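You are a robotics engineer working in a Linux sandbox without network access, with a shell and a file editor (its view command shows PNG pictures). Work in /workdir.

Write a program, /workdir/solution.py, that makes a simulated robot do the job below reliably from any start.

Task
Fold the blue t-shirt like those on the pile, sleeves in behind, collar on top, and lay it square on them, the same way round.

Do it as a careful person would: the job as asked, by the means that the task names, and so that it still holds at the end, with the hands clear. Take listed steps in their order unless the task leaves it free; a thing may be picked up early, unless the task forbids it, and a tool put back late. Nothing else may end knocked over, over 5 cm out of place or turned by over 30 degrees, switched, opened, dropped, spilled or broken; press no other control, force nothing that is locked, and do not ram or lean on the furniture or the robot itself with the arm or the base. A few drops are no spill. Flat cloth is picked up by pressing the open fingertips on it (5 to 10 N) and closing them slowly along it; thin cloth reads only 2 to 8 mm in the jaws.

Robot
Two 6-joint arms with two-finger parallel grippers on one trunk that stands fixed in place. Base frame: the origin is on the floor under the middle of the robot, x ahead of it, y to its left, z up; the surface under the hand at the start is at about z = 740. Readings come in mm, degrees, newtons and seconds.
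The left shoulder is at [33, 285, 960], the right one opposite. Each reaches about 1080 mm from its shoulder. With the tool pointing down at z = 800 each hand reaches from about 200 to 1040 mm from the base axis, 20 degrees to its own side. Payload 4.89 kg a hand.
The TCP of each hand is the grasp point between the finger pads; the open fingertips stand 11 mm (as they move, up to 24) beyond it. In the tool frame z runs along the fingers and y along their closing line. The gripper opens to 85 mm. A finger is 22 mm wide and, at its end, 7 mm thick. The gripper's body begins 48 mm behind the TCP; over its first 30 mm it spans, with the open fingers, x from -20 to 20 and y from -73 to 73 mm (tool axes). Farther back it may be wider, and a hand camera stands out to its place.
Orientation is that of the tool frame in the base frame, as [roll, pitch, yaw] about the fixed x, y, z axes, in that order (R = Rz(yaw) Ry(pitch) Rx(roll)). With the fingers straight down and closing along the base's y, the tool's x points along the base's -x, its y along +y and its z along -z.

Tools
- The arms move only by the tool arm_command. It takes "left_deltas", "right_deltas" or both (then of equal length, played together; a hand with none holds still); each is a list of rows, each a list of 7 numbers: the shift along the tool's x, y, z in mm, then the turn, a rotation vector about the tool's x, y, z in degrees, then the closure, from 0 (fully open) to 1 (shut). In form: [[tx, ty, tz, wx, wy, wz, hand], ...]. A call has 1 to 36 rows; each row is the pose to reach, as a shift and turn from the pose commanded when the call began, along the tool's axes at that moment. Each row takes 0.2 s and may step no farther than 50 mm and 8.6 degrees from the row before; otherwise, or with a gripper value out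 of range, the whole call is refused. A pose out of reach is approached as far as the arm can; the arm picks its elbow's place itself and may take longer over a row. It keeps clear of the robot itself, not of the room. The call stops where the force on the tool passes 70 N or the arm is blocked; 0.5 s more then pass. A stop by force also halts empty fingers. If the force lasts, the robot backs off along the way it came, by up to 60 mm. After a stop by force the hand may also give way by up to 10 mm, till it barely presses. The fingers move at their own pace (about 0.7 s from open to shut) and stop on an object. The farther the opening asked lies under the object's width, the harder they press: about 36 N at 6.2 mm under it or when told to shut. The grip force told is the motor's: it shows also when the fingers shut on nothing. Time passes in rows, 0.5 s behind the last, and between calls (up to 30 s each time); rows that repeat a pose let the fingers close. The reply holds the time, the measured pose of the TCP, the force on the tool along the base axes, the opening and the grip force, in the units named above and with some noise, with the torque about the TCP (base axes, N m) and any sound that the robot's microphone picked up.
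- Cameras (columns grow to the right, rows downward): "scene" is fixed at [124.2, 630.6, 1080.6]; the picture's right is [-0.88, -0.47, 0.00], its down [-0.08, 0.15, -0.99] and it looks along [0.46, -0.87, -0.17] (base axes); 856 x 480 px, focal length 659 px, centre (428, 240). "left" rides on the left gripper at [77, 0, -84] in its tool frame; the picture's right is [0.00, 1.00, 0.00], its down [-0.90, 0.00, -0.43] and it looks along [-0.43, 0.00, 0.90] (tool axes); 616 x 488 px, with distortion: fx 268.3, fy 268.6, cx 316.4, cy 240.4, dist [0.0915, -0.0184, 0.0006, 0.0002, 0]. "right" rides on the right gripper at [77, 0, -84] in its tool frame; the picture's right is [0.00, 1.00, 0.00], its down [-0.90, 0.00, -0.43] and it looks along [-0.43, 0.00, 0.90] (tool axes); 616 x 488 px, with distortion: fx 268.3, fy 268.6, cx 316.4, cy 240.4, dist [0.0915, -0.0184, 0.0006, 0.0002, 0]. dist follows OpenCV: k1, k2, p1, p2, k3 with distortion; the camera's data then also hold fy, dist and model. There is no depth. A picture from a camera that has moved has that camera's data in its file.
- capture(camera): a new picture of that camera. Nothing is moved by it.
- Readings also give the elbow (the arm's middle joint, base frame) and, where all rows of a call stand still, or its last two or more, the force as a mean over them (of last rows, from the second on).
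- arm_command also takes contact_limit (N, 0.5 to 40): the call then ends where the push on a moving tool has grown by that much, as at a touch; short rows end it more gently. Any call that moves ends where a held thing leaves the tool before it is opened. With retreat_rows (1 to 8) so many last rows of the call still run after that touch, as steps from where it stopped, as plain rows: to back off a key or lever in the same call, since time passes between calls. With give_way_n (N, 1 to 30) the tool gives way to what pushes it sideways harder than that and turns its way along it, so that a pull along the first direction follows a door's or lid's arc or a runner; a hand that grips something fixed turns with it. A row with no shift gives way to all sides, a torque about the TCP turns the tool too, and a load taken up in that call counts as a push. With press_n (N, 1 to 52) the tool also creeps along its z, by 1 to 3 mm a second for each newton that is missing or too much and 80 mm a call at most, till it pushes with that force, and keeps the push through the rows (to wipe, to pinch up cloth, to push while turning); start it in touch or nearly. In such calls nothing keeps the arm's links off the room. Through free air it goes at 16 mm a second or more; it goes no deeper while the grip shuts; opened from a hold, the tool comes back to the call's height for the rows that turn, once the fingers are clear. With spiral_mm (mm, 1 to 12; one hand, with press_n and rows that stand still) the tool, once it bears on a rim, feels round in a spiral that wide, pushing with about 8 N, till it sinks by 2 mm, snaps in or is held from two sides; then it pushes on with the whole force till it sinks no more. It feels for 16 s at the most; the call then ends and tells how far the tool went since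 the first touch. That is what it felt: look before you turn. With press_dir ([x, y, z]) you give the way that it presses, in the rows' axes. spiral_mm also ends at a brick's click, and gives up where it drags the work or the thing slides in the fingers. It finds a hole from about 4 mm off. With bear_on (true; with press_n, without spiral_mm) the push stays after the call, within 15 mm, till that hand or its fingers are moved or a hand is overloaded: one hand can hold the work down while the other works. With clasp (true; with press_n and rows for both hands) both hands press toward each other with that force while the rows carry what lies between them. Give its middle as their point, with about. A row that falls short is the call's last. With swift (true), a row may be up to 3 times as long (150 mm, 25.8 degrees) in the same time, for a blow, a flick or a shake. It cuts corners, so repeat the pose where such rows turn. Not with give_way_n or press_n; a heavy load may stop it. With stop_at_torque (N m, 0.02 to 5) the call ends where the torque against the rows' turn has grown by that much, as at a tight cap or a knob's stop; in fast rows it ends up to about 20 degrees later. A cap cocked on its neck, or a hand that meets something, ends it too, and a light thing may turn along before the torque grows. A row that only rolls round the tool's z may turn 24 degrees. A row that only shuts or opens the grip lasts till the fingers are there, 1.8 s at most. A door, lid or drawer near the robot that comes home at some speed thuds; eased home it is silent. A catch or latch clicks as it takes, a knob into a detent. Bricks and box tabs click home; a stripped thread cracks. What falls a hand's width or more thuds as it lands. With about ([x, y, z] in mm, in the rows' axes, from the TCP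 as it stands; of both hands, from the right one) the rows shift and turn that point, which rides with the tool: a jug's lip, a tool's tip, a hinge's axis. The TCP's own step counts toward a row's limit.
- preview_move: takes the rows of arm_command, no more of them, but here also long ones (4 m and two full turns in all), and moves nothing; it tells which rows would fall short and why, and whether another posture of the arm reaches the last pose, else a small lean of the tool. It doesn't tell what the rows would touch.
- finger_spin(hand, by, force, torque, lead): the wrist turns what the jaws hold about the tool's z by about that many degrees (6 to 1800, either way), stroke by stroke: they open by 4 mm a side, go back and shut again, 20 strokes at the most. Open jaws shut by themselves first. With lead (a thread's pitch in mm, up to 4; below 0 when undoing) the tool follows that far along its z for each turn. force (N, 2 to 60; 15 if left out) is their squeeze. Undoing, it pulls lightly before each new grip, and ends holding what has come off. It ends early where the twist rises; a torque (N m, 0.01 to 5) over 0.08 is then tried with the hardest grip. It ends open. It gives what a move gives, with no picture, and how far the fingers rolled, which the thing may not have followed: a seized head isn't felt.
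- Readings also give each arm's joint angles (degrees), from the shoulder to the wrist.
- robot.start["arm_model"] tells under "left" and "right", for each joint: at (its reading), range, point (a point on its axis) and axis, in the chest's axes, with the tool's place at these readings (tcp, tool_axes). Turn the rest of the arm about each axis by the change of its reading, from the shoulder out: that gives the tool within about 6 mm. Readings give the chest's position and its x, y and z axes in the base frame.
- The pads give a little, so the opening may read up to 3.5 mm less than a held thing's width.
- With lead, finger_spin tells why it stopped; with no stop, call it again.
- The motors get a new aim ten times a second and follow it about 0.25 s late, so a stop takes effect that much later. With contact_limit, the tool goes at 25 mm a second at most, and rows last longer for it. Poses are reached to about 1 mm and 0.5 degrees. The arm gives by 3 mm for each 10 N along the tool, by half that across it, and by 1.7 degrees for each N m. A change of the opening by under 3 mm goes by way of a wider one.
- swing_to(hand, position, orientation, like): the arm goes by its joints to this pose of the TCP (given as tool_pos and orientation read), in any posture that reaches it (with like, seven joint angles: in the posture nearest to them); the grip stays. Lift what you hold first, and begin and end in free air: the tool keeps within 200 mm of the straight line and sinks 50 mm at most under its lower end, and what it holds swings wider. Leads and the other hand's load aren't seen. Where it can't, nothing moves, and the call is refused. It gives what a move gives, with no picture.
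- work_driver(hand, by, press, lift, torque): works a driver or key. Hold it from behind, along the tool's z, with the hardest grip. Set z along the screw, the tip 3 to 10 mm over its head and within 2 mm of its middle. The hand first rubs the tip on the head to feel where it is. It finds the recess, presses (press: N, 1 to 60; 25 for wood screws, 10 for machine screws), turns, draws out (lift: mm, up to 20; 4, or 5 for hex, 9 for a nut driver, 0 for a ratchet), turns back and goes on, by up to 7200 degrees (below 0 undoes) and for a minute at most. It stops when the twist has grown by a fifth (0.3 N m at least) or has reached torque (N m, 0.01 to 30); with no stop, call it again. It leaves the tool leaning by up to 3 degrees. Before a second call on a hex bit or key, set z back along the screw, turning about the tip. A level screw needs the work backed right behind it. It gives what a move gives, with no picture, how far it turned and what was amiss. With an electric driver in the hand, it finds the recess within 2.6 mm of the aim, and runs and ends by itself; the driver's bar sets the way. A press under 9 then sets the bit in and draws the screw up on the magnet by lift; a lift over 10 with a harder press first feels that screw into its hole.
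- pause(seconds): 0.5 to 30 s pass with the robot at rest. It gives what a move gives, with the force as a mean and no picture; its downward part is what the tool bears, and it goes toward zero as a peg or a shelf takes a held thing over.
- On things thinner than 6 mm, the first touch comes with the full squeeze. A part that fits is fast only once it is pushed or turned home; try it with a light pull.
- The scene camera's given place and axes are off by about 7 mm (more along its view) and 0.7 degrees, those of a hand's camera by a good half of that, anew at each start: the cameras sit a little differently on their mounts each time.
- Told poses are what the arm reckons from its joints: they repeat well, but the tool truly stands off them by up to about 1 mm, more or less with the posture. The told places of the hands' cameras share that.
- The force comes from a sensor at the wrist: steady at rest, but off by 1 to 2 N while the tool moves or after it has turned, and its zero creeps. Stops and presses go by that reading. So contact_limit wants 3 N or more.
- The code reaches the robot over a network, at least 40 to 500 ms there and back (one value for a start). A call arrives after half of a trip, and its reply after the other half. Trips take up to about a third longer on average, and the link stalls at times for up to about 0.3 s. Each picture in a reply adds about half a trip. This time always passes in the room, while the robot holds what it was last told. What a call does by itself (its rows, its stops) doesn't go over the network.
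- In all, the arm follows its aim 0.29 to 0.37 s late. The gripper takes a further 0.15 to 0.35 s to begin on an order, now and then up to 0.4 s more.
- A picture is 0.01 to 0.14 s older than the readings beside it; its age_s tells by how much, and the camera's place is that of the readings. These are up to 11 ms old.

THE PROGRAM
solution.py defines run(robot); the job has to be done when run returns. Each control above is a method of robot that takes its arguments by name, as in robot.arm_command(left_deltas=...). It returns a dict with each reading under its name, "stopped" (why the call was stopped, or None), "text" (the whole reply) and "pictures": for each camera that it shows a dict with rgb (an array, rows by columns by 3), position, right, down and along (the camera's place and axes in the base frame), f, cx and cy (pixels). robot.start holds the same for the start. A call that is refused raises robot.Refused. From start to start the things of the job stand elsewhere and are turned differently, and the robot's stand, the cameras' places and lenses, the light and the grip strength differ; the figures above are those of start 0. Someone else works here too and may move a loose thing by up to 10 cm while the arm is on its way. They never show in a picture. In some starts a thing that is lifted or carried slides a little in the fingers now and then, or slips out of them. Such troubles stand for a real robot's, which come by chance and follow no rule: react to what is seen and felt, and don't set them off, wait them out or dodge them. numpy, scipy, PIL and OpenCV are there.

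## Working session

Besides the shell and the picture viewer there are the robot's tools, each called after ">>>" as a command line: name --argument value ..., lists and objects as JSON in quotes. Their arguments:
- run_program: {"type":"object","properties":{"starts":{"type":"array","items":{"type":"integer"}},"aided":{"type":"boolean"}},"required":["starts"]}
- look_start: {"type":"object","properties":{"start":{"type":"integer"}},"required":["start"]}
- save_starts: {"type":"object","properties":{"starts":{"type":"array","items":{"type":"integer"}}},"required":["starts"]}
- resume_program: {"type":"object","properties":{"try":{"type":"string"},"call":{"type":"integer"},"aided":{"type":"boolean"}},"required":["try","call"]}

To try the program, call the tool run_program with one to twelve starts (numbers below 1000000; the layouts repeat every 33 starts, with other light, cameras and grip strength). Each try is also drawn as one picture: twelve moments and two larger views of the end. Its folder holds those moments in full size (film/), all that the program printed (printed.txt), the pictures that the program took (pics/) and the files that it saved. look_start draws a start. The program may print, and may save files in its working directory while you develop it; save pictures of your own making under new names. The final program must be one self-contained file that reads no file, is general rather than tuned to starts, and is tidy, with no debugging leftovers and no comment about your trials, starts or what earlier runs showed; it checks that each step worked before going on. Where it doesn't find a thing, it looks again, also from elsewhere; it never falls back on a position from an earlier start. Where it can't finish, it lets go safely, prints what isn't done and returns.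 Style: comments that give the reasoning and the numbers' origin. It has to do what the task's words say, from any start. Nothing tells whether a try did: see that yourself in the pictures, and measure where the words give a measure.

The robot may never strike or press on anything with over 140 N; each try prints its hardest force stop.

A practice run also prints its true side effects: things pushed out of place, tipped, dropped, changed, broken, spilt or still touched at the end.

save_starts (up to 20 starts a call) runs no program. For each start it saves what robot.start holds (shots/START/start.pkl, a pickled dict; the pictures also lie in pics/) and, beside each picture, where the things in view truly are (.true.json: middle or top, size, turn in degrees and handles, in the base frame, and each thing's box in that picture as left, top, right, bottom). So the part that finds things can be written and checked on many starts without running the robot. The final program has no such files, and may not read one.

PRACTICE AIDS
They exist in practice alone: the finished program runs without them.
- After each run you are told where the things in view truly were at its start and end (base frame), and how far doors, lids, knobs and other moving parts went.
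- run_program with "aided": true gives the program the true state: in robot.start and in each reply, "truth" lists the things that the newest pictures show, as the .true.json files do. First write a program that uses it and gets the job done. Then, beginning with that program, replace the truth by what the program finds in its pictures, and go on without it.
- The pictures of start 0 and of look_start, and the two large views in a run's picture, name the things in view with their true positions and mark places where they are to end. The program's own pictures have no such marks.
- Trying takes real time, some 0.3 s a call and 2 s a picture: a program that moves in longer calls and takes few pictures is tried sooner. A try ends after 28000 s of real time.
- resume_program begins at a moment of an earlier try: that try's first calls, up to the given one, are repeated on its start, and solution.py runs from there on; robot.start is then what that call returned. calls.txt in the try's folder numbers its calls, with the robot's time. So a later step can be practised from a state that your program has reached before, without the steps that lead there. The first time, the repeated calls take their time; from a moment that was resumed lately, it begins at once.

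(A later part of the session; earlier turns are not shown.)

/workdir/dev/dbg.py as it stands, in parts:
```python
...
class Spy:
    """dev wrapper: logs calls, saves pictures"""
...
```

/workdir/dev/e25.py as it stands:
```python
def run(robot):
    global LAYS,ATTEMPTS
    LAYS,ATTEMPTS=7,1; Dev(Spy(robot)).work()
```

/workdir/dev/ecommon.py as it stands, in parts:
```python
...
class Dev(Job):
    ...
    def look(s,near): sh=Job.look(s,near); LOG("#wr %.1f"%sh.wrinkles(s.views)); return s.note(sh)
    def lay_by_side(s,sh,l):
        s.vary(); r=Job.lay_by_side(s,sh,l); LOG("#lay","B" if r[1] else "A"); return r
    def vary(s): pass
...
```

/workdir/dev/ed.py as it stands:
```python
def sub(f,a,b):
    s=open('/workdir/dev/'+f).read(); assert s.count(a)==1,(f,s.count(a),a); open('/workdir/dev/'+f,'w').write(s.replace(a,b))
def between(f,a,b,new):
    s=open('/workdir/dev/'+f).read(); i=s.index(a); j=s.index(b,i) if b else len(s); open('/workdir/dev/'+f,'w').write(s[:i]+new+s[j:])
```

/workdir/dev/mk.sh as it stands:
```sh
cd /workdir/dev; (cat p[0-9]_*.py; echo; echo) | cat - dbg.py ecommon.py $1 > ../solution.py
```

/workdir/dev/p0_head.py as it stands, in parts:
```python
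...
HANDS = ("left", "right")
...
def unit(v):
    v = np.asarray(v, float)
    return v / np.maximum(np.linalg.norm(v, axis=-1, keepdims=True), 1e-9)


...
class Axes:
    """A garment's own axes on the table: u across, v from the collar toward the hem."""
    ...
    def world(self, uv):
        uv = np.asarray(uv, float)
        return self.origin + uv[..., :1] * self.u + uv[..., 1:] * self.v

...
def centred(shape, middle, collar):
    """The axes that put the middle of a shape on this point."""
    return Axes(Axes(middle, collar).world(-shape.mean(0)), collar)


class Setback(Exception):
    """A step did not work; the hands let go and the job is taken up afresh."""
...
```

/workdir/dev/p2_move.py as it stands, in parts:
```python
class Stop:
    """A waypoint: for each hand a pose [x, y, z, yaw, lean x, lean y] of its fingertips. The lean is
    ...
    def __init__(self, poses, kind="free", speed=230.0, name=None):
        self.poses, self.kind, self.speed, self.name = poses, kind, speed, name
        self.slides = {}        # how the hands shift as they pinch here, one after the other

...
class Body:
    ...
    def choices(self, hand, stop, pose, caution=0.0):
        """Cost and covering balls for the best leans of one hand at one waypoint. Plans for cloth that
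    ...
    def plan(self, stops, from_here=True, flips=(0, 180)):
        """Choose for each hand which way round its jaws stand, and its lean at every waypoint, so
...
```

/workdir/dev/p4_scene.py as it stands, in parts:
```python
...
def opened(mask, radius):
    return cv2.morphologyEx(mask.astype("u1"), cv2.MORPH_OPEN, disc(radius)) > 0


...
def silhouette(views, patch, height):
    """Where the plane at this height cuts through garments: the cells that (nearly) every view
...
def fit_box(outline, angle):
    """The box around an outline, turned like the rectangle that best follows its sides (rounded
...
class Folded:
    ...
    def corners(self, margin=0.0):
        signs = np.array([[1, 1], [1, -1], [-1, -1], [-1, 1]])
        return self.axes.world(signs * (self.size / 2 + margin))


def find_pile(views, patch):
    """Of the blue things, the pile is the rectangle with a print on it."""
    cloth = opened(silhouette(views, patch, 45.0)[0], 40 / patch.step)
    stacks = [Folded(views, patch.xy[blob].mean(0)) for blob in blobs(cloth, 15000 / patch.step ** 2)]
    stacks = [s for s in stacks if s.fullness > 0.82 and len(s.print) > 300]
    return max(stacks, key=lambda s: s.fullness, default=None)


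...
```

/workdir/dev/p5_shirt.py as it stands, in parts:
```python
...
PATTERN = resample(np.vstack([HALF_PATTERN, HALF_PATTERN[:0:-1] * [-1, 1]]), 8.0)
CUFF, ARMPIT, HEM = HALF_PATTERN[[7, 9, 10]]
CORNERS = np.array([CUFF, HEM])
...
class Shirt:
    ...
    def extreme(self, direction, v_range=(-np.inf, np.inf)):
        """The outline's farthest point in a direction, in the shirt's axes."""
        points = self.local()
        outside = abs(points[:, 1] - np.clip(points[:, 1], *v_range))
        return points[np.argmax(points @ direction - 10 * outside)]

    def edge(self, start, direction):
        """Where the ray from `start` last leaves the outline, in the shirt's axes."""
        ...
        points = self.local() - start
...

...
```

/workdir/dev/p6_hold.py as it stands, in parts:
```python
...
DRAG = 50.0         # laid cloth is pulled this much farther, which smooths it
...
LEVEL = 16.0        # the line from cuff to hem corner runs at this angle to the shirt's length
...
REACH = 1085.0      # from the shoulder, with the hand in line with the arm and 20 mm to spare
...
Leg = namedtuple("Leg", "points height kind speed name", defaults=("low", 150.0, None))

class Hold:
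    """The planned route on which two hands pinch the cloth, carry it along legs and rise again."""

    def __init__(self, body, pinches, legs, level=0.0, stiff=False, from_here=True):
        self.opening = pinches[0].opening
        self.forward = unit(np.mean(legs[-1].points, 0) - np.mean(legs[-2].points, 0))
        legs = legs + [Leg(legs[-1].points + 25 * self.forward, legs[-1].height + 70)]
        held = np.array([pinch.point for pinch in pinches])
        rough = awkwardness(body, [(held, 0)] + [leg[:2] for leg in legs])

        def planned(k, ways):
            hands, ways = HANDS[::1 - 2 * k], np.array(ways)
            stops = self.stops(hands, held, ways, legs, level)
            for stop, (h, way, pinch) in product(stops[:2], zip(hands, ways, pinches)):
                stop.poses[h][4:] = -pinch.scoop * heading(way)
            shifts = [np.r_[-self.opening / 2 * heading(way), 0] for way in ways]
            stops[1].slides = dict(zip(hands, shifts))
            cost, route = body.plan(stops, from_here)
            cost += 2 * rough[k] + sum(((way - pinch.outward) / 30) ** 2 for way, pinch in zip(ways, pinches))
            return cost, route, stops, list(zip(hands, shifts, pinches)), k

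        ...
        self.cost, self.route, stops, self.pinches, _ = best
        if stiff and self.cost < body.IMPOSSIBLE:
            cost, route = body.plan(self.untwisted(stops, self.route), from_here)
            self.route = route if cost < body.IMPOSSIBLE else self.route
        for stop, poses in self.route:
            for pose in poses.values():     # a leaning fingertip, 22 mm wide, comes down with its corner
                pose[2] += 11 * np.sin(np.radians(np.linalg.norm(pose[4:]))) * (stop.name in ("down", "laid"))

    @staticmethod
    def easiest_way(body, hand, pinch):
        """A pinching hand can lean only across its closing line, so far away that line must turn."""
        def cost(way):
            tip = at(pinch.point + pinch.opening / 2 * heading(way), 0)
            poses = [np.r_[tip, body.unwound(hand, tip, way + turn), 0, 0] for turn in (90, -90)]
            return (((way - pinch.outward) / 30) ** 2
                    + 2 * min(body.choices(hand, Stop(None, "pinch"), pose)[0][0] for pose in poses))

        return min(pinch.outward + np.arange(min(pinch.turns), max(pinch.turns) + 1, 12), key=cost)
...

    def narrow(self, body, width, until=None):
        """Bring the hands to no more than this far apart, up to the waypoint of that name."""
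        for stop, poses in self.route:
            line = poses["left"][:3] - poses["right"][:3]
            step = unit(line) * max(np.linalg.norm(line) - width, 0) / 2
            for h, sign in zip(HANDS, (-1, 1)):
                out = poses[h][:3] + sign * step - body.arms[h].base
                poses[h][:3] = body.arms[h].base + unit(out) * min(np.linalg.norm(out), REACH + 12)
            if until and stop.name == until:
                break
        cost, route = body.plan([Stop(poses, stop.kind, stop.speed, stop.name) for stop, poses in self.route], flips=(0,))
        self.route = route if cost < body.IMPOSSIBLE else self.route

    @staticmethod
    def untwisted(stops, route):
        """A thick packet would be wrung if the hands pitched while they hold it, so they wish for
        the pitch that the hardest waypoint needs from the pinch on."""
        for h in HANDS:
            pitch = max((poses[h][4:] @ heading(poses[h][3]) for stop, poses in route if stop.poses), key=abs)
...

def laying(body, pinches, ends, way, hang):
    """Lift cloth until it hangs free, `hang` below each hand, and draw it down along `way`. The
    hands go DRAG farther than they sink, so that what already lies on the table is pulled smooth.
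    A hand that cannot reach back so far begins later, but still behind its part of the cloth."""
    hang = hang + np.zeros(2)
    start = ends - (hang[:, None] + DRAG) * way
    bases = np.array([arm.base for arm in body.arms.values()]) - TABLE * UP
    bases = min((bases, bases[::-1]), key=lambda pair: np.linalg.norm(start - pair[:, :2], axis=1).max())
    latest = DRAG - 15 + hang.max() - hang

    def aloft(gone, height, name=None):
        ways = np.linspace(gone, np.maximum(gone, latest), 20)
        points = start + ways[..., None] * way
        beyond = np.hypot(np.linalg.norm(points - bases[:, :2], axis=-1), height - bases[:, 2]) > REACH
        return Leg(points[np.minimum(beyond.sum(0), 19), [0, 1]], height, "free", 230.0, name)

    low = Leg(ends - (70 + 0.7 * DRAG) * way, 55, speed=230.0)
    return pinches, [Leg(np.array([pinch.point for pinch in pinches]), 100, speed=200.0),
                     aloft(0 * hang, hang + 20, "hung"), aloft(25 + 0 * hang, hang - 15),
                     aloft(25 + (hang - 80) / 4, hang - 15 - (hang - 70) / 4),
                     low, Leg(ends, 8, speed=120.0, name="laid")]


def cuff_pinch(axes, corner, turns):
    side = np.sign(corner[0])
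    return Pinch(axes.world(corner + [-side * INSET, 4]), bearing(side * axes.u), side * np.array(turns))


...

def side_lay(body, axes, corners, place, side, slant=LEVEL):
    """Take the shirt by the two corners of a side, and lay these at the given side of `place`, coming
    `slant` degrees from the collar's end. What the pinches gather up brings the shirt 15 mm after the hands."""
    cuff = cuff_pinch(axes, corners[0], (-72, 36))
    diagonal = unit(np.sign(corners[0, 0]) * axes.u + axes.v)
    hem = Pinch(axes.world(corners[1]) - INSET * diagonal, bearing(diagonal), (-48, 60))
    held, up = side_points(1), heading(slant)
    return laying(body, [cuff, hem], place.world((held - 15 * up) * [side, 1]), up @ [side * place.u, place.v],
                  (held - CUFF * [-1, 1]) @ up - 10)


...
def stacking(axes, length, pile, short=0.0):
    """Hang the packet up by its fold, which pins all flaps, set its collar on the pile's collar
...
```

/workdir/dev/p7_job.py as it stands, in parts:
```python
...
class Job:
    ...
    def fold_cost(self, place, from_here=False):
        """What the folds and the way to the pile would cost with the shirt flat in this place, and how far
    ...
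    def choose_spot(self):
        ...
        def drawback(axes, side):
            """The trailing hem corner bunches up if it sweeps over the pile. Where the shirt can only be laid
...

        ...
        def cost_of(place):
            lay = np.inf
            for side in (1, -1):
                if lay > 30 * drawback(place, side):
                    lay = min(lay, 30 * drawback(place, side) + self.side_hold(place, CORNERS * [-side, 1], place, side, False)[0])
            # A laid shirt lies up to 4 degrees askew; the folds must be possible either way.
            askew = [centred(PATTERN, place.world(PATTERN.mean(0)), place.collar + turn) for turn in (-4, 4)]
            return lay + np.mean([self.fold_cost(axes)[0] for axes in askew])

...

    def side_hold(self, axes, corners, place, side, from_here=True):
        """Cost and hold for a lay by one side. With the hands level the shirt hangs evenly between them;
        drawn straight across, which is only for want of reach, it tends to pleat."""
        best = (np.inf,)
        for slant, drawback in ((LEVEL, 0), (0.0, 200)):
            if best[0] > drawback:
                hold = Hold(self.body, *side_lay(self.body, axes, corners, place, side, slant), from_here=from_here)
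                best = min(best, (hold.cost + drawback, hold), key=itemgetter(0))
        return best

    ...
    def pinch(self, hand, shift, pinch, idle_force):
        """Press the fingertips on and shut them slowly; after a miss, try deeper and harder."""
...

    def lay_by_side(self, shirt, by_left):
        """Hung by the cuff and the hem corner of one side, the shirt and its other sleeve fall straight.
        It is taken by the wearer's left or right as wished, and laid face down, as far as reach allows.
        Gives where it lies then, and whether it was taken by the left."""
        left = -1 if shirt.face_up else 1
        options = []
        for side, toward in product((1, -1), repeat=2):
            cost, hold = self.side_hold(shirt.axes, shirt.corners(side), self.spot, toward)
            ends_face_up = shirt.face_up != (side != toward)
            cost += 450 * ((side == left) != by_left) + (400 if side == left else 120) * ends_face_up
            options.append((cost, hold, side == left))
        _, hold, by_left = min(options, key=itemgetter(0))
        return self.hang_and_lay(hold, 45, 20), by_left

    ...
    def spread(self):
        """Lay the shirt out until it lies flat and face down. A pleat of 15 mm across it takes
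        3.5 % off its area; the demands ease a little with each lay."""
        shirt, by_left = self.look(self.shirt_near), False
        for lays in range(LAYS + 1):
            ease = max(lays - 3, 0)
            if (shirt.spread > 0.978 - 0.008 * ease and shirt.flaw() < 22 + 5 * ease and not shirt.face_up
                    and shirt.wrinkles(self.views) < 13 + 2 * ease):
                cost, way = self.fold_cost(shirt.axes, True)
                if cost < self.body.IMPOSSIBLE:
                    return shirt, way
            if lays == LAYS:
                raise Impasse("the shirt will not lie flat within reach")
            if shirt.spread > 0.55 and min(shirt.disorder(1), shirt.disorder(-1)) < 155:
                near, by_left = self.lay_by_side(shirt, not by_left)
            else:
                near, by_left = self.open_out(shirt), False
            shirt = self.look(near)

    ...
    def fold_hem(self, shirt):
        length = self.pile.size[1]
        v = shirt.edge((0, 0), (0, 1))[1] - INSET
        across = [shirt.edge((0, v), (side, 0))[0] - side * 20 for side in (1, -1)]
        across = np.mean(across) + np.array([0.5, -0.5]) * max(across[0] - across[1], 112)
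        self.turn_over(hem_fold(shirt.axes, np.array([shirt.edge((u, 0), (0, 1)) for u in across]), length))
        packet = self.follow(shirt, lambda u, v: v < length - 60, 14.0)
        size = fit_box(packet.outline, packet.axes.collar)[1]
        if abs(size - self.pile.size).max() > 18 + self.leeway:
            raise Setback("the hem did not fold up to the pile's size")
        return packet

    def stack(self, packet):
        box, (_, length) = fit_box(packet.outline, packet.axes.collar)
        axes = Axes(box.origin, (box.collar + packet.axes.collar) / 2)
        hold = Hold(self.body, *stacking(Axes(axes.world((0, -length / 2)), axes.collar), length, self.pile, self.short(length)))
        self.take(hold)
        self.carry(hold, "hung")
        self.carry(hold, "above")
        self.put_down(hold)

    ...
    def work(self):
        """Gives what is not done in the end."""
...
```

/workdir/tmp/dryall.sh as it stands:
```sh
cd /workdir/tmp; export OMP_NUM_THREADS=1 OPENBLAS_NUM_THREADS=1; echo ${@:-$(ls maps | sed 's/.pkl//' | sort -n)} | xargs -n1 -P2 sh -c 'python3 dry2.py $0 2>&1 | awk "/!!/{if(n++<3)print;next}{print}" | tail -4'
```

```bash
cd /workdir/dev; mkdir -p old33; cp p[0-9]_*.py old33/; cat > /tmp/e.py <<'EOF'
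from ed import *
sub('p4_scene.py','cloth = opened(silhouette(views, patch, 45.0)[0], 40 / patch.step)','cloth = opened(ndimage.binary_fill_holes(silhouette(views, patch, 45.0)[0]), 40 / patch.step)')
sub('p6_hold.py','''sum(((way - pinch.outward) / 30) ** 2 for way, pinch in zip(ways, pinches))''','''sum(map(askew, ways, pinches))''')
sub('p6_hold.py','''            return (((way - pinch.outward) / 30) ** 2
                    + 2 * min(body.choices(hand, Stop(None, "pinch"), pose)[0][0] for pose in poses))''',
'''            return askew(way, pinch) + 2 * min(body.choices(hand, Stop(None, "pinch"), pose)[0][0] for pose in poses)''')
sub('p6_hold.py','''class Hold:
    """The planned''','''def askew(way, pinch):
    """The cost of a turned pinch: it gathers more cloth, which puts a fold 1 mm off for every 3 degrees."""
    return ((way - pinch.outward) / 14) ** 2


class Hold:
    """The planned''')
sub('p6_hold.py','def laying(body, pinches, ends, way, hang):','def laying(body, pinches, ends, way, hang, peel=None):')
sub('p6_hold.py','''    A hand that cannot reach back so far begins later, but still behind its part of the cloth."""
    hang = hang + np.zeros(2)
''','''    A hand that cannot reach back so far begins later, but still behind its part of the cloth.
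    Spread cloth is lifted by way of `peel`, over itself: dragged along, it would fold together."""
    held, hang = np.array([pinch.point for pinch in pinches]), hang + np.zeros(2)
''')
between('p6_hold.py','    def aloft(gone, height, name=None):','def cuff_pinch','''    def beyond(points, height):
        return np.hypot(np.linalg.norm(points - bases[:, :2], axis=-1), height - bases[:, 2]) > REACH

    def aloft(gone, height, name=None):
        points = start + np.linspace(gone, np.maximum(gone, latest), 20)[..., None] * way
        return Leg(points[np.minimum(beyond(points, height).sum(0), 19), [0, 1]], height, "free", 230.0, name)

    lift = [Leg(held, 100, speed=200.0)]
    if peel is not None:
        part = next((k for k in (1.0, 0.8, 0.6) if not beyond(held + k * peel, 0.7 * hang).any()), 0.4)
        lift.append(Leg(held + part * peel, 0.7 * hang, "free", 230.0))
    return pinches, lift + [aloft(0 * hang, hang + 20, "hung"), aloft(25 + 0 * hang, hang - 15),
                            aloft(25 + (hang - 80) / 4, hang - 15 - (hang - 70) / 4),
                            Leg(ends - (70 + 0.7 * DRAG) * way, 55, speed=230.0), Leg(ends, 8, speed=120.0, name="laid")]


''')
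sub('p6_hold.py','def side_lay(body, axes, corners, place, side, slant=LEVEL):','def side_lay(body, axes, corners, place, side, slant, peel):')
sub('p6_hold.py','''    cuff = cuff_pinch(axes, corners[0], (-72, 36))
    diagonal = unit(np.sign(corners[0, 0]) * axes.u + axes.v)
''','''    cuff, out = cuff_pinch(axes, corners[0], (-72, 36)), np.sign(corners[0, 0]) * axes.u
    diagonal = unit(out + axes.v)
''')
sub('p6_hold.py','''(held - CUFF * [-1, 1]) @ up - 10)''','''(held - CUFF * [-1, 1]) @ up - 10, -230 * up @ [out, axes.v] if peel else None)''')
sub('p7_job.py','def side_hold(self, axes, corners, place, side, from_here=True):','def side_hold(self, axes, corners, place, side, slant=LEVEL, from_here=True):')
sub('p7_job.py','''        for slant, drawback in ((LEVEL, 0), (0.0, 200)):
            if best[0] > drawback:
                hold = Hold(self.body, *side_lay(self.body, axes, corners, place, side, slant), from_here=from_here)''',
'''        for *manner, drawback in ((slant, True, 0), (slant, False, 100), (0.0, False, 250)):
            if best[0] > drawback:
                hold = Hold(self.body, *side_lay(self.body, axes, corners, place, side, *manner), from_here=from_here)''')
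sub('p7_job.py','''                    lay = min(lay, 30 * drawback(place, side) + self.side_hold(place, CORNERS * [-side, 1], place, side, False)[0])''',
'''                    cost = self.side_hold(place, CORNERS * [-side, 1], place, side, from_here=False)[0]
                    lay = min(lay, 30 * drawback(place, side) + cost)''')
sub('p7_job.py','''            askew = [centred(PATTERN, place.world(PATTERN.mean(0)), place.collar + turn) for turn in (-4, 4)]
            return lay + np.mean([self.fold_cost(axes)[0] for axes in askew])''','''            turned = [centred(PATTERN, place.world(PATTERN.mean(0)), place.collar + turn) for turn in (-4, 4)]
            return lay + np.mean([self.fold_cost(axes)[0] for axes in turned])''')
sub('p7_job.py','def lay_by_side(self, shirt, by_left):','def lay_by_side(self, shirt, by_left, slant):')
sub('p7_job.py','self.side_hold(shirt.axes, shirt.corners(side), self.spot, toward)','self.side_hold(shirt.axes, shirt.corners(side), self.spot, toward, slant)')
sub('p7_job.py','self.lay_by_side(shirt, not by_left)','self.lay_by_side(shirt, not by_left, LEVEL - 4 * (ease % 3))')
sub('p7_job.py','''the demands ease a little with each lay."""''','''the demands ease a little with each lay, and the slant is varied."""''')
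sub('p7_job.py','''        size = fit_box(packet.outline, packet.axes.collar)[1]
        if abs(size - self.pile.size).max() > 18 + self.leeway:
            raise Setback("the hem did not fold up to the pile's size")
''','''        size = fit_box(packet.outline, packet.axes.collar)[1]
        if abs(size - self.pile.size).max() > 18 + self.leeway:
            raise Setback("the hem did not fold up to the pile's size")
        if packet.edge((0, 0), (0, 1))[1] < length - 14 - self.leeway:
            raise Setback("the hem was folded up past the collar")
''')
sub('ecommon.py','''    def lay_by_side(s,sh,l):
        s.vary(); r=Job.lay_by_side(s,sh,l)''','''    def lay_by_side(s,sh,l,sl):
        s.vary(); r=Job.lay_by_side(s,sh,l,sl)''')
EOF
PYTHONPATH=. python3 /tmp/e.py; sh mk.sh e25.py; cat dbg.py; cat ../tmp/dry2.py; cd ../tmp; python3 hemtab.py 031 032 026 | head -50
```

```text
import time as _time, pickle as _pickle
_T0=_time.time()
def LOG(*a):
    with open("log.txt","a") as f: print(*a,file=f)
class Spy:
    """dev wrapper: logs calls, saves pictures"""
    def __init__(s,robot):
        s._r=robot; s.Refused=robot.Refused; s.n=0; s.truth={}
        s.start=dict(robot.start)
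        if "left_tool_pos" not in s.start: s.start.update(robot.pause(seconds=0.5))
        if "arm_model" not in s.start: s.start["arm_model"]=ARM_MODEL
        s._t(s.start)
    def _t(s,r):
        seen={}
        for t in r.get("truth") or []:
            if t["name"].startswith("folded") and t["centre"][2]<785: continue
            s.truth[t["name"]]=t
            if t["name"]=="blue t-shirt": seen=t
        return seen
    def __getattr__(s,name):
        f=getattr(s._r,name)
        def g(**k):
            r=f(**k); s.n+=1; t=s._t(r)
            if name=="capture":
                p=dict(r["pictures"][k["camera"]]); p["truth"]=r.get("truth"); p["camera"]=k["camera"]; p["read"]=getattr(s,"_last",None) if "_last" in s.__dict__ else None
                _pickle.dump(p,open("c%03d_%s.pkl"%(s.n,k["camera"]),"wb"))
                LOG(s.n,"capture",k["camera"],{a:t[a] for a in("own_corners","neck","lies_open","top_z")} if t else "")
            elif "left_tool_pos" in r:
                s._last={a:b for a,b in r.items() if a not in("pictures","truth")}
                rows=len(k.get("left_deltas") or k.get("right_deltas") or [])
                extra=[l for l in r["text"].split("\n") if not l.startswith(("left_","right_","time_s","chest","left joints","right joints"))]
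                I=lambda v:" ".join("%.0f"%x for x in v)
                LOG(s.n,name[:5],rows,{a:b for a,b in k.items() if "deltas" not in a} or "","t=%.1f w=%.0f"%(r["time_s"],_time.time()-_T0),*["|%s p %s f %s g %s"%(h[0].upper(),I(r[h+"_tool_pos"])," ".join("%.1f"%x for x in r[h+"_force"]),r[h+"_gripper_width"]) for h in HANDS],*[e[:150] for e in extra])
            return r
        return g
ARM_MODEL={'left': {'at': [11.23, 2.79, 0.0, 99.53, 102.36, 89.93, 11.4], 'range': [[-170.0, 170.0], [-95.0, 112.0], [0.0, 0.0], [2.0, 164.0], [-66.0, 273.0], [-170.0, 170.0], [-175.0, 175.0]], 'point': [[60.0, 420.0, 0.0], [33.1, 284.6, 0.0], [33.1, 284.6, 0.0], [78.9, 409.1, 424.5], [454.6, 334.5, 340.8], [429.8, 209.9, 340.8], [528.0, 190.3, 240.9]], 'axis': [[0.0, 0.0, -1.0], [0.1948, 0.9808, 0.0], [0.0, 0.0, 0.0], [0.1948, 0.9808, 0.0], [-0.1948, -0.9808, 0.0], [0.9808, -0.1948, 0.0007], [-0.0004, 0.0013, 1.0]], 'slides': [False, False, False, False, False, False, False], 'tcp': [528.0, 190.1, 98.9], 'tool_axes': [[-1.0, -0.0029, -0.0004], [-0.0029, 1.0, -0.0013], [0.0004, -0.0013, -1.0]]}, 'right': {'at': [2.16, 3.78, 0.0, 96.52, 100.29, 90.0, 2.18], 'range': [[-170.0, 170.0], [-95.0, 112.0], [0.0, 0.0], [2.0, 164.0], [-66.0, 273.0], [-170.0, 170.0], [-175.0, 175.0]], 'point': [[60.0, -420.0, 0.0], [54.8, -282.1, 0.0], [54.8, -282.1, 0.0], [87.7, -412.0, 424.1], [473.1, -397.4, 354.0], [468.4, -270.5, 354.0], [568.3, -266.8, 254.0]], 'axis': [[0.0, 0.0, 1.0], [-0.0376, 0.9993, 0.0], [0.0, 0.0, 0.0], [-0.0376, 0.9993, 0.0], [0.0376, -0.9993, 0.0], [-0.9993, -0.0376, 0.0002], [-0.0002, 0.0001, -1.0]], 'slides': [False, False, False, False, False, False, False], 'tcp': [568.2, -266.7, 111.9], 'tool_axes': [[-1.0, 0.0004, 0.0002], [0.0004, 1.0, 0.0001], [-0.0002, 0.0001, -1.0]]}}
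"""dry2.py layouts...: plan the whole job with made-up outlines"""
import sys,os; sys.path[:0]=['/workdir','/workdir/dev']
import solution as S,fake,numpy as np,pickle,time,traceback
from solution import *
def clip(o,lo,hi): return resample(np.clip(o,lo,hi),4)
d='/workdir/runs/022_start0/'; import glob
_s=pickle.load(open(sorted(glob.glob(d+'s[0-9]*.pk'))[1],'rb')); _p=np.array(pickle.load(open(sorted(glob.glob(d+'h*.pk'))[0],'rb'))['pts'][1][1])[:,:2]; _a=bearing(_p[0]-_p[1])+90; O1=Axes(_p.mean(0),_s['collar']+wrap(_a-_s['collar'],180)).local(_s['outline'])
os.makedirs(f'/tmp/dry{os.getpid()}'); os.chdir(f'/tmp/dry{os.getpid()}')
for n in map(int,sys.argv[1:]):
    if os.path.exists('log.txt'): os.remove('log.txt')
    rng=np.random.default_rng([n,int(os.environ.get('SEED',0))]); M=pickle.load(open(f'/workdir/tmp/maps/{n}.pkl','rb')); W={'o':M['heap'],'stage':0}
    def survey(s):
        s.map=Patch(M['c'],800,4.); s.top=M['top']; p=Folded.__new__(Folded); vars(p).update(M['pile']); p.axes=Axes(*p.axes); s.note_pile(p); s.shirt_near=W['o'].mean(0)
    def put_down(s,hold,*a,**k):
        PD(s,hold,*a,**k); mid=np.mean([s.body.tip(h)[:2] for h in HANDS],0); names=[f.name for f in traceback.extract_stack()]
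        if 'lay_by_side' in names:
            sh=Shirt(W['o'],False); W['up']=W.get('up',False)!=(np.sign(sh.axes.local(W['down'])[0])!=np.sign(s.spot.local(mid)[0]))
        if 'open_out' in names:
            W['o']=Axes(mid-25*hold.forward,bearing(hold.forward)).world(O1)
        elif 'lay_by_hem' in names or 'lay_by_side' in names: e=rng.normal(size=3)*[8,9,4]*('SEED' in os.environ); W['a']=Axes(Axes(s.spot.world(e[:2]+[0,216]),s.spot.collar+e[2]).world((0,-216)),s.spot.collar+e[2]); W['l']=resample(PATTERN,4); W['o']=W['a'].world(W['l'])
        elif 'turn_over' in names:
            f=W['a'].local(W['a'].origin+hold.forward)
            e=fold_line(W['l'][:,1],184); z=0*e; W['l']=clip(W['l'],np.c_[-e if f[0]>.7 else z-999,z-9],np.c_[e if f[0]<-.7 else z+999,z+(222 if f[1]<-.7 else 999)]); W['o']=W['a'].world(W['l'])
    if 'PD' not in globals(): PD=Job.put_down; TK=Job.take
    def take(s,hold): TK(s,hold); W['down']=np.mean([s.body.tip(h)[:2] for h in HANDS],0)
    Job.take=take
    Job.survey=survey; Job.put_down=put_down; Job.pictures=lambda s:[0]
    def see(s,near,d=560,h=4):
        if not s.view(near,d): print('  !! no view')
        return W['o'],W.get('up',False)
    Job.see_shirt=see; Job.see_pile=lambda s:s.pile; Job.check_unmoved=lambda *a:None
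    Shirt.wrinkles=lambda s,v:9.; Dev.faults=lambda s:[]
    if 'DN' not in globals(): DN=Job.draw_near
    def dn(s,sh,way): W['a']=Axes(W['a'].world((near_side(sh.axes)*way,0)),W['a'].collar); W['o']=W['a'].world(W['l']); LOG('#hold draw d%d'%way); return DN(s,sh,way)
    Job.draw_near=dn
    t=time.time()
    try: S.run(fake.Fake(n,vars(S)))
    except Exception as e: print('  EXC',traceback.format_exc()[-400:] if not isinstance(e,Setback) else e)
    L=open('log.txt').read().split('\n')
    print(n,'%.0fs'%(time.time()-t),*[l[6:] for l in L if l.startswith('#spot')],*[l.split()[2] for l in L if l.startswith('#hold')],[w for l in L for w in l.split() if w.startswith('t=')][-1])
    [print('   ',l[:230]) for l in [l for l in L if l.startswith('#why')][:2]]
os.system(f'rm -rf /tmp/dry{os.getpid()}')
408 r-36,l-36 n2 g 4.8 2.9 down -45 420  65 427 end  59  52 lean -42   0 | fold 202 top -18 moved   0   0 neck   1   9 hem -30 -19  -5  -3
207 l0,r0 n2 g 6.8 6.0 down  54 425 -57 426 end  47  46 lean -47   0 | fold 211 top 3 moved   0   0 neck  -2   9 hem   1  23  43  15
205 l0,r10 n2 g 8.1 2.3 down  44 426 -72 423 end  51  54 lean -37  27 | fold 213 top -2 moved   0   0 neck   4   2 hem -30  63  48  15
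404 r-36,l36 n2 g 2.7 1.9 down -69 428  73 430 end  52  50 lean  -3   7 | fold 213 top 0 moved  -1   0 neck   6  10 hem  -6  40  23  52
385 r0,l0 n3 g 3.0 3.0 down -60 429  51 432 end  54  51 lean  -1 -34 | fold 214 top -4 moved   0   1 neck   2   5 hem -42  37  15  19
394 r12,l0 n2 g 2.8 5.2 down -53 430  53 429 end  52  51 lean   0 -26 | fold 215 top 1 moved  -1   0 neck   4   5 hem  -2  44  15  25
216 l-10,r0 n2 g 2.3 3.3 down  74 426 -62 424 end  45  47 lean   5   0 | fold 216 top 10 moved   0   0 neck   5   9 hem  -7  30  45  36
387 l-36,r0 n2 g 2.8 5.6 down  77 424 -48 426 end  55  58 lean -41  -1 | fold 217 top -3 moved   0   0 neck   0   4 hem -25  38  14  37
202 r0,l0 n2 g 7.6 6.1 down -53 425  58 398 end  56  82 lean   5  -5 | fold 218 top 2 moved   1  -1 neck   1   6 hem  -8  41  66  80
381 l-24,r0 n2 g 6.1 4.0 down  74 428 -56 424 end  53  57 lean   5 -13 | fold 218 top 1 moved   0   0 neck  -8   4 hem -18  30  19  34
226 r0,l0 n2 g 3.1 3.1 down -65 428  46 427 end  49  50 lean   0   0 | fold 219 top 5 moved   0   1 neck  -1  10 hem  -7  33  30  56
402 r-12,l24 n2 g 2.9 6.5 down -65 426  72 427 end  51  51 lean -32   2 | fold 220 top 3 moved   1   0 neck   2   5 hem  -9  33  14  27
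198 l0,r0 n2 g 3.9 2.3 down  66 426 -67 426 end  52  53 lean  12 -12 | fold 221 top 6 moved   0   0 neck   5   8 hem -29  36  11  45
206 r0,l0 n2 g 3.3 3.9 down -54 424  57 429 end  53  48 lean  -1   1 | fold 221 top 5 moved  -1   0 neck   3   9 hem  -5  32  23  30
368 r0,l0 n2 g 4.8 3.2 down -48 420  62 431 end  64  54 lean -14   2 | fold 222 top 4 moved   0   0 neck   3   5 hem -24  45   8  70
204 r0,l0 n2 g 3.8 6.4 down -62 430  49 427 end  46  49 lean -11   0 | fold 223 top -2 moved  -1   0 neck  10   5 hem -17  39  73  45
406 l0,r0 n2 g 5.1 2.9 down  48 426 -63 428 end  53  53 lean   0 -35 | fold 223 top 3 moved  -2  -1 neck  -3  11 hem -42  22  60  42
201 r0,l0 n2 g 7.3 5.6 down -71 422  60 430 end  58  49 lean   0   1 | fold 223 top 3 moved   0   0 neck  -3   4 hem -41  36  -5  47
364 l0,r0 n2 g 4.0 3.2 down  58 424 -53 433 end  59  50 lean -24  13 | fold 223 top 2 moved   0   0 neck  -1   7 hem -30  40  29  23
212 r0,l0 n2 g 2.9 2.9 down -69 416  42 425 end  64  54 lean -13   1 | fold 224 top 0 moved   0   3 neck   3   2 hem -36  41  31  50
372 r0,l0 n2 g 2.7 2.7 down -58 418  53 426 end  63  55 lean -13   2 | fold 226 top 7 moved  -1   1 neck   2  10 hem -20  47   2  34
199 r10,l0 n2 g 1.9 6.7 down -65 422  53 427 end  57  51 lean  -1   0 | fold 227 top 2 moved  -2   0 neck   9   5 hem   7  80  42  18
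421 r-12,l0 n2 g 2.2 5.9 down -48 404  68 426 end  75  53 lean  -4  -2 | fold 227 top 7 moved   0   1 neck  -5  10 hem -25  40  23  39
423 r12,l0 n2 g 2.4 2.8 down -59 422  59 431 end  62  53 lean  -1  -1 | fold 228 top -1 moved   0   0 neck   5   2 hem -15  47  47  60
419 r0,l36 n3 g 2.4 4.3 down -64 405  60 430 end  76  56 lean  -8   4 | fold 231 top 6 moved   0   2 neck   2   6 hem -35  45  17  40
```

```bash
cd /workdir/dev; python3 -c "
from ed import *
sub('p7_job.py','if packet.edge((0, 0), (0, 1))[1] < length - 14 - self.leeway:','if packet.extreme((0, -1))[1] < -10 - self.leeway:')
"; sh mk.sh e25.py; time SEED=1 sh ../tmp/dryall.sh 2>&1 | cut -c1-200
```

```text
Still running in the background as job /tmp/bash_jobs.1000/6351581eb8d9 (pid 13183).
```

```bash
ps aux | grep dry2 | head; cat /tmp/bash_jobs.1000/6351581eb8d9/stdout
```

```text
agent    13193  0.0  0.0   3528  2404 ?        S    10:47   0:00 xargs -n1 -P2 sh -c python3 dry2.py $0 2>&1 | awk "/!!/{if(n++<3)print;next}{print}" | tail -4
agent    13478  0.0  0.1   5260  4208 ?        S    11:03   0:00 sh -c python3 dry2.py $0 2>&1 | awk "/!!/{if(n++<3)print;next}{print}" | tail -4 29
agent    13679  0.0  0.0   4320  2704 ?        S    11:07   0:00 grep dry2
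```

```bash
kill 13479; sleep 3; cat /tmp/bash_jobs.1000/6351581eb8d9/stdout
```

```text
1 14s [679, -329] 280.0 cpu 8.2 2.4 4.1 1.1 1.1 11.4 24.0 t=146.8
0 21s [687, -271] 280.0 cpu 12.0 1.6 4.0 1.2 1.3 17.4 20.1 t=137.8
  !! gap -10 row 11 of 12 balls (np.int64(25), np.int64(9)) ['work', 'attempt', 'spread', 'lay_by_side', 'lay_by_side', 'hang_and_lay', 'tauten', 'tauten']
3 19s [391, -51] 180.0 cpu 9.5 1.9 5.8 8.9 6.8 4.5 7.4 t=148.0
4 24s [699, -384] 280.0 cpu 8.4 3.9 5.1 1.1 1.1 16.7 24.9 t=146.6
5 46s [566, -499] 260.0 cpu 21.5 9.1 4.1 1.4 3.6 26.2 29.1 t=143.2
6 47s [654, -508] 260.0 cpu 25.5 5.4 15.8 1.3 5.9 25.7 34.0 t=147.6
7 79s [986, -77] 350.0 cpu 70.6 4.5 31.5 4.0 13.1 8.4 59.3 t=145.4
8 29s [667, -348] 270.0 cpu 18.9 3.5 1.3 1.2 1.1 36.1 22.6 t=148.8
9 30s [755, -352] 280.0 cpu 21.9 4.6 7.7 1.1 9.3 17.5 29.8 t=149.8
  !! left spare [-0.] spin [13.] [ 911. -198. 1228.]
  !! left spare [-5.] spin [13.] [ 915. -199. 1228.]
  !! left spare [-7.] spin [13.] [ 918. -200. 1228.]
2 367s [1029, 34] 330.0 cpu 345.0 15.7 51.4 22.8 63.7 14.7 63.8 t=158.2
11 15s [672, -284] 280.0 cpu 6.4 2.1 3.8 1.1 1.6 10.5 24.2 t=145.2
12 25s [314, -114] 170.0 cpu 8.6 1.1 15.9 5.3 10.6 3.9 5.3 t=141.0
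13 27s [653, -341] 250.0 cpu 10.5 3.6 6.4 1.1 19.8 15.6 8.0 t=152.0
14 45s [592, -427] 240.0 cpu 31.4 11.3 19.2 1.2 d80 0.6 13.6 5.3 10.3 t=166.0
10 236s [862, -249] 260.0 cpu 164.3 12.3 85.6 36.0 36.2 2.0 d80 0.6 26.2 48.8 15.6 t=233.6
16 15s [349, -108] 180.0 cpu 7.8 3.0 5.1 5.6 6.6 3.1 5.7 t=145.6
Setback: a side did not fold in straight.
17 24s [659, -466] 280.0 cpu 17.9 15.8 8.0 1.2 1.1 t=98.6
18 32s [658, -307] 260.0 cpu 13.1 2.4 2.4 1.3 1.8 11.9 10.8 t=147.6
19 16s [313, -151] 180.0 cpu 9.0 3.5 9.2 2.0 14.6 3.1 5.2 t=148.6
20 23s [696, -282] 280.0 cpu 12.3 2.3 1.9 1.2 1.7 13.7 21.3 t=148.2
15 152s [804, -170] 260.0 cpu 133.5 17.5 43.3 1.6 d160 0.4 2.5 24.1 52.9 t=181.4
21 60s [661, -453] 270.0 cpu 22.9 3.4 9.3 1.2 1.2 24.5 31.0 t=144.2
23 41s [701, -401] 270.0 cpu 10.8 4.9 5.6 1.2 3.7 20.5 24.9 t=142.6
  !! gap -24 row 11 of 12 balls (np.int64(9), np.int64(25)) ['work', 'attempt', 'spread', 'lay_by_side', 'lay_by_side', 'hang_and_lay', 'tauten', 'tauten']
24 74s [639, -508] 280.0 cpu 36.4 6.0 16.8 2.2 1.1 35.5 44.0 t=141.8
25 43s [667, -403] 270.0 cpu 26.5 4.8 1.3 1.2 1.2 19.4 22.6 t=146.6
26 28s [315, -155] 180.0 cpu 10.8 7.5 5.6 6.5 10.5 3.3 4.9 t=146.8
27 35s [634, -334] 250.0 cpu 12.9 3.4 5.1 1.2 8.4 8.9 10.9 t=151.8
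28 28s [678, -428] 280.0 cpu 11.8 4.4 6.3 1.1 1.1 19.3 31.7 t=145.2
Setback: the cloth is out of reach.
22 321s [682, 482] 103.0 cpu 298.0 27.0 36.6 1.4 12.0 25.0 1105.8 t=125.6
    #why 19 above low [('right', 'reach', 5), ('right', 'post', 0)] gap 76 [[534, 641, 1053, 125, 0, 0], [604, 543, 1053, 101, 35, 68]]
    #why 20 None low [('right', 'reach', 5)] gap 74 [[534, 641, 1013, 125, 0, 0], [604, 543, 1013, 101, 23, 66]]
  !! gap -13 row 10 of 11 balls (np.int64(9), np.int64(25)) ['work', 'attempt', 'spread', 'lay_by_side', 'lay_by_side', 'hang_and_lay', 'tauten', 'tauten']
30 20s [617, -432] 280.0 cpu 7.5 5.1 6.4 1.2 1.1 14.5 30.5 t=140.4
31 145s [838, -324] 260.0 cpu 109.2 12.4 59.8 1.7 d140 0.7 6.0 21.0 48.7 t=164.4
32 48s [677, -351] 260.0 cpu 15.2 2.6 6.9 1.2 2.4 24.4 14.2 t=146.2
```

```bash
cd /workdir/dev; cat > /tmp/e.py <<'EOF'
from ed import *
between('p6_hold.py','    def narrow(self','    @staticmethod\n    def untwisted','''    def narrow(self, body, width, until=None):
        """Bring the hands to no more than this far apart, up to the waypoint of that name; there
        they must have room to part again."""
        stops = [Stop(poses, stop.kind, stop.speed, stop.name) for stop, poses in self.route]
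        for stop in stops:
            line = stop.poses["left"][:3] - stop.poses["right"][:3]
            step = unit(line) * max(np.linalg.norm(line) - width, 0) / 2
            steps = dict(zip(HANDS, (-step, step)))
            for h, pose in stop.poses.items():
                out = pose[:3] + steps[h] - body.arms[h].base
                pose[:3] = body.arms[h].base + unit(out) * min(np.linalg.norm(out), REACH + 12)
            if until and stop.name == until:
                stop.slides = {h: -steps[h] for h in stop.poses}
                break
        cost, route = body.plan(stops, flips=(0,))
        self.route = route if cost < body.IMPOSSIBLE else self.route

''')
sub('p2_move.py','# how the hands shift as they pinch here, one after the other','# how the hands shift here with their leans kept, one after the other')
sub('p7_job.py','''        hold = Hold(self.body, *stacking(Axes(axes.world((0, -length / 2)), axes.collar), length, self.pile, self.short(length)))
''','''        axes = Axes(axes.world((0, -length / 2)), axes.collar)
        for short in self.short(length) + np.arange(0, 25, 4):
            hold = Hold(self.body, *stacking(axes, length, self.pile, short))
            if hold.cost < self.body.IMPOSSIBLE:
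                break
''')
EOF
PYTHONPATH=. python3 /tmp/e.py; sh mk.sh e25.py; time SEED=1 sh ../tmp/dryall.sh 3 24 30 17 2>&1 | cut -c1-200
```

```text
3 20s [391, -51] 180.0 cpu 10.5 1.9 5.8 8.9 6.8 4.5 7.4 t=147.6
30 24s [617, -432] 280.0 cpu 8.8 5.1 6.4 1.2 1.1 14.5 30.5 t=140.4
24 72s [639, -508] 280.0 cpu 37.1 6.0 16.8 2.2 1.1 35.5 44.0 t=142.0
Setback: a side did not fold in straight.
17 31s [659, -466] 280.0 cpu 22.8 15.8 8.0 1.2 1.1 t=98.6
real	1m17.923s
user	2m27.051s
sys	0m0.849s
```

```bash
cd /workdir/dev; cat > e27.py <<'EOF'
def run(robot):
    global LAYS,ATTEMPTS
    LAYS,ATTEMPTS=8,2; Dev(Spy(robot)).work()
EOF
sh mk.sh e27.py
```

```text
(no output)
```

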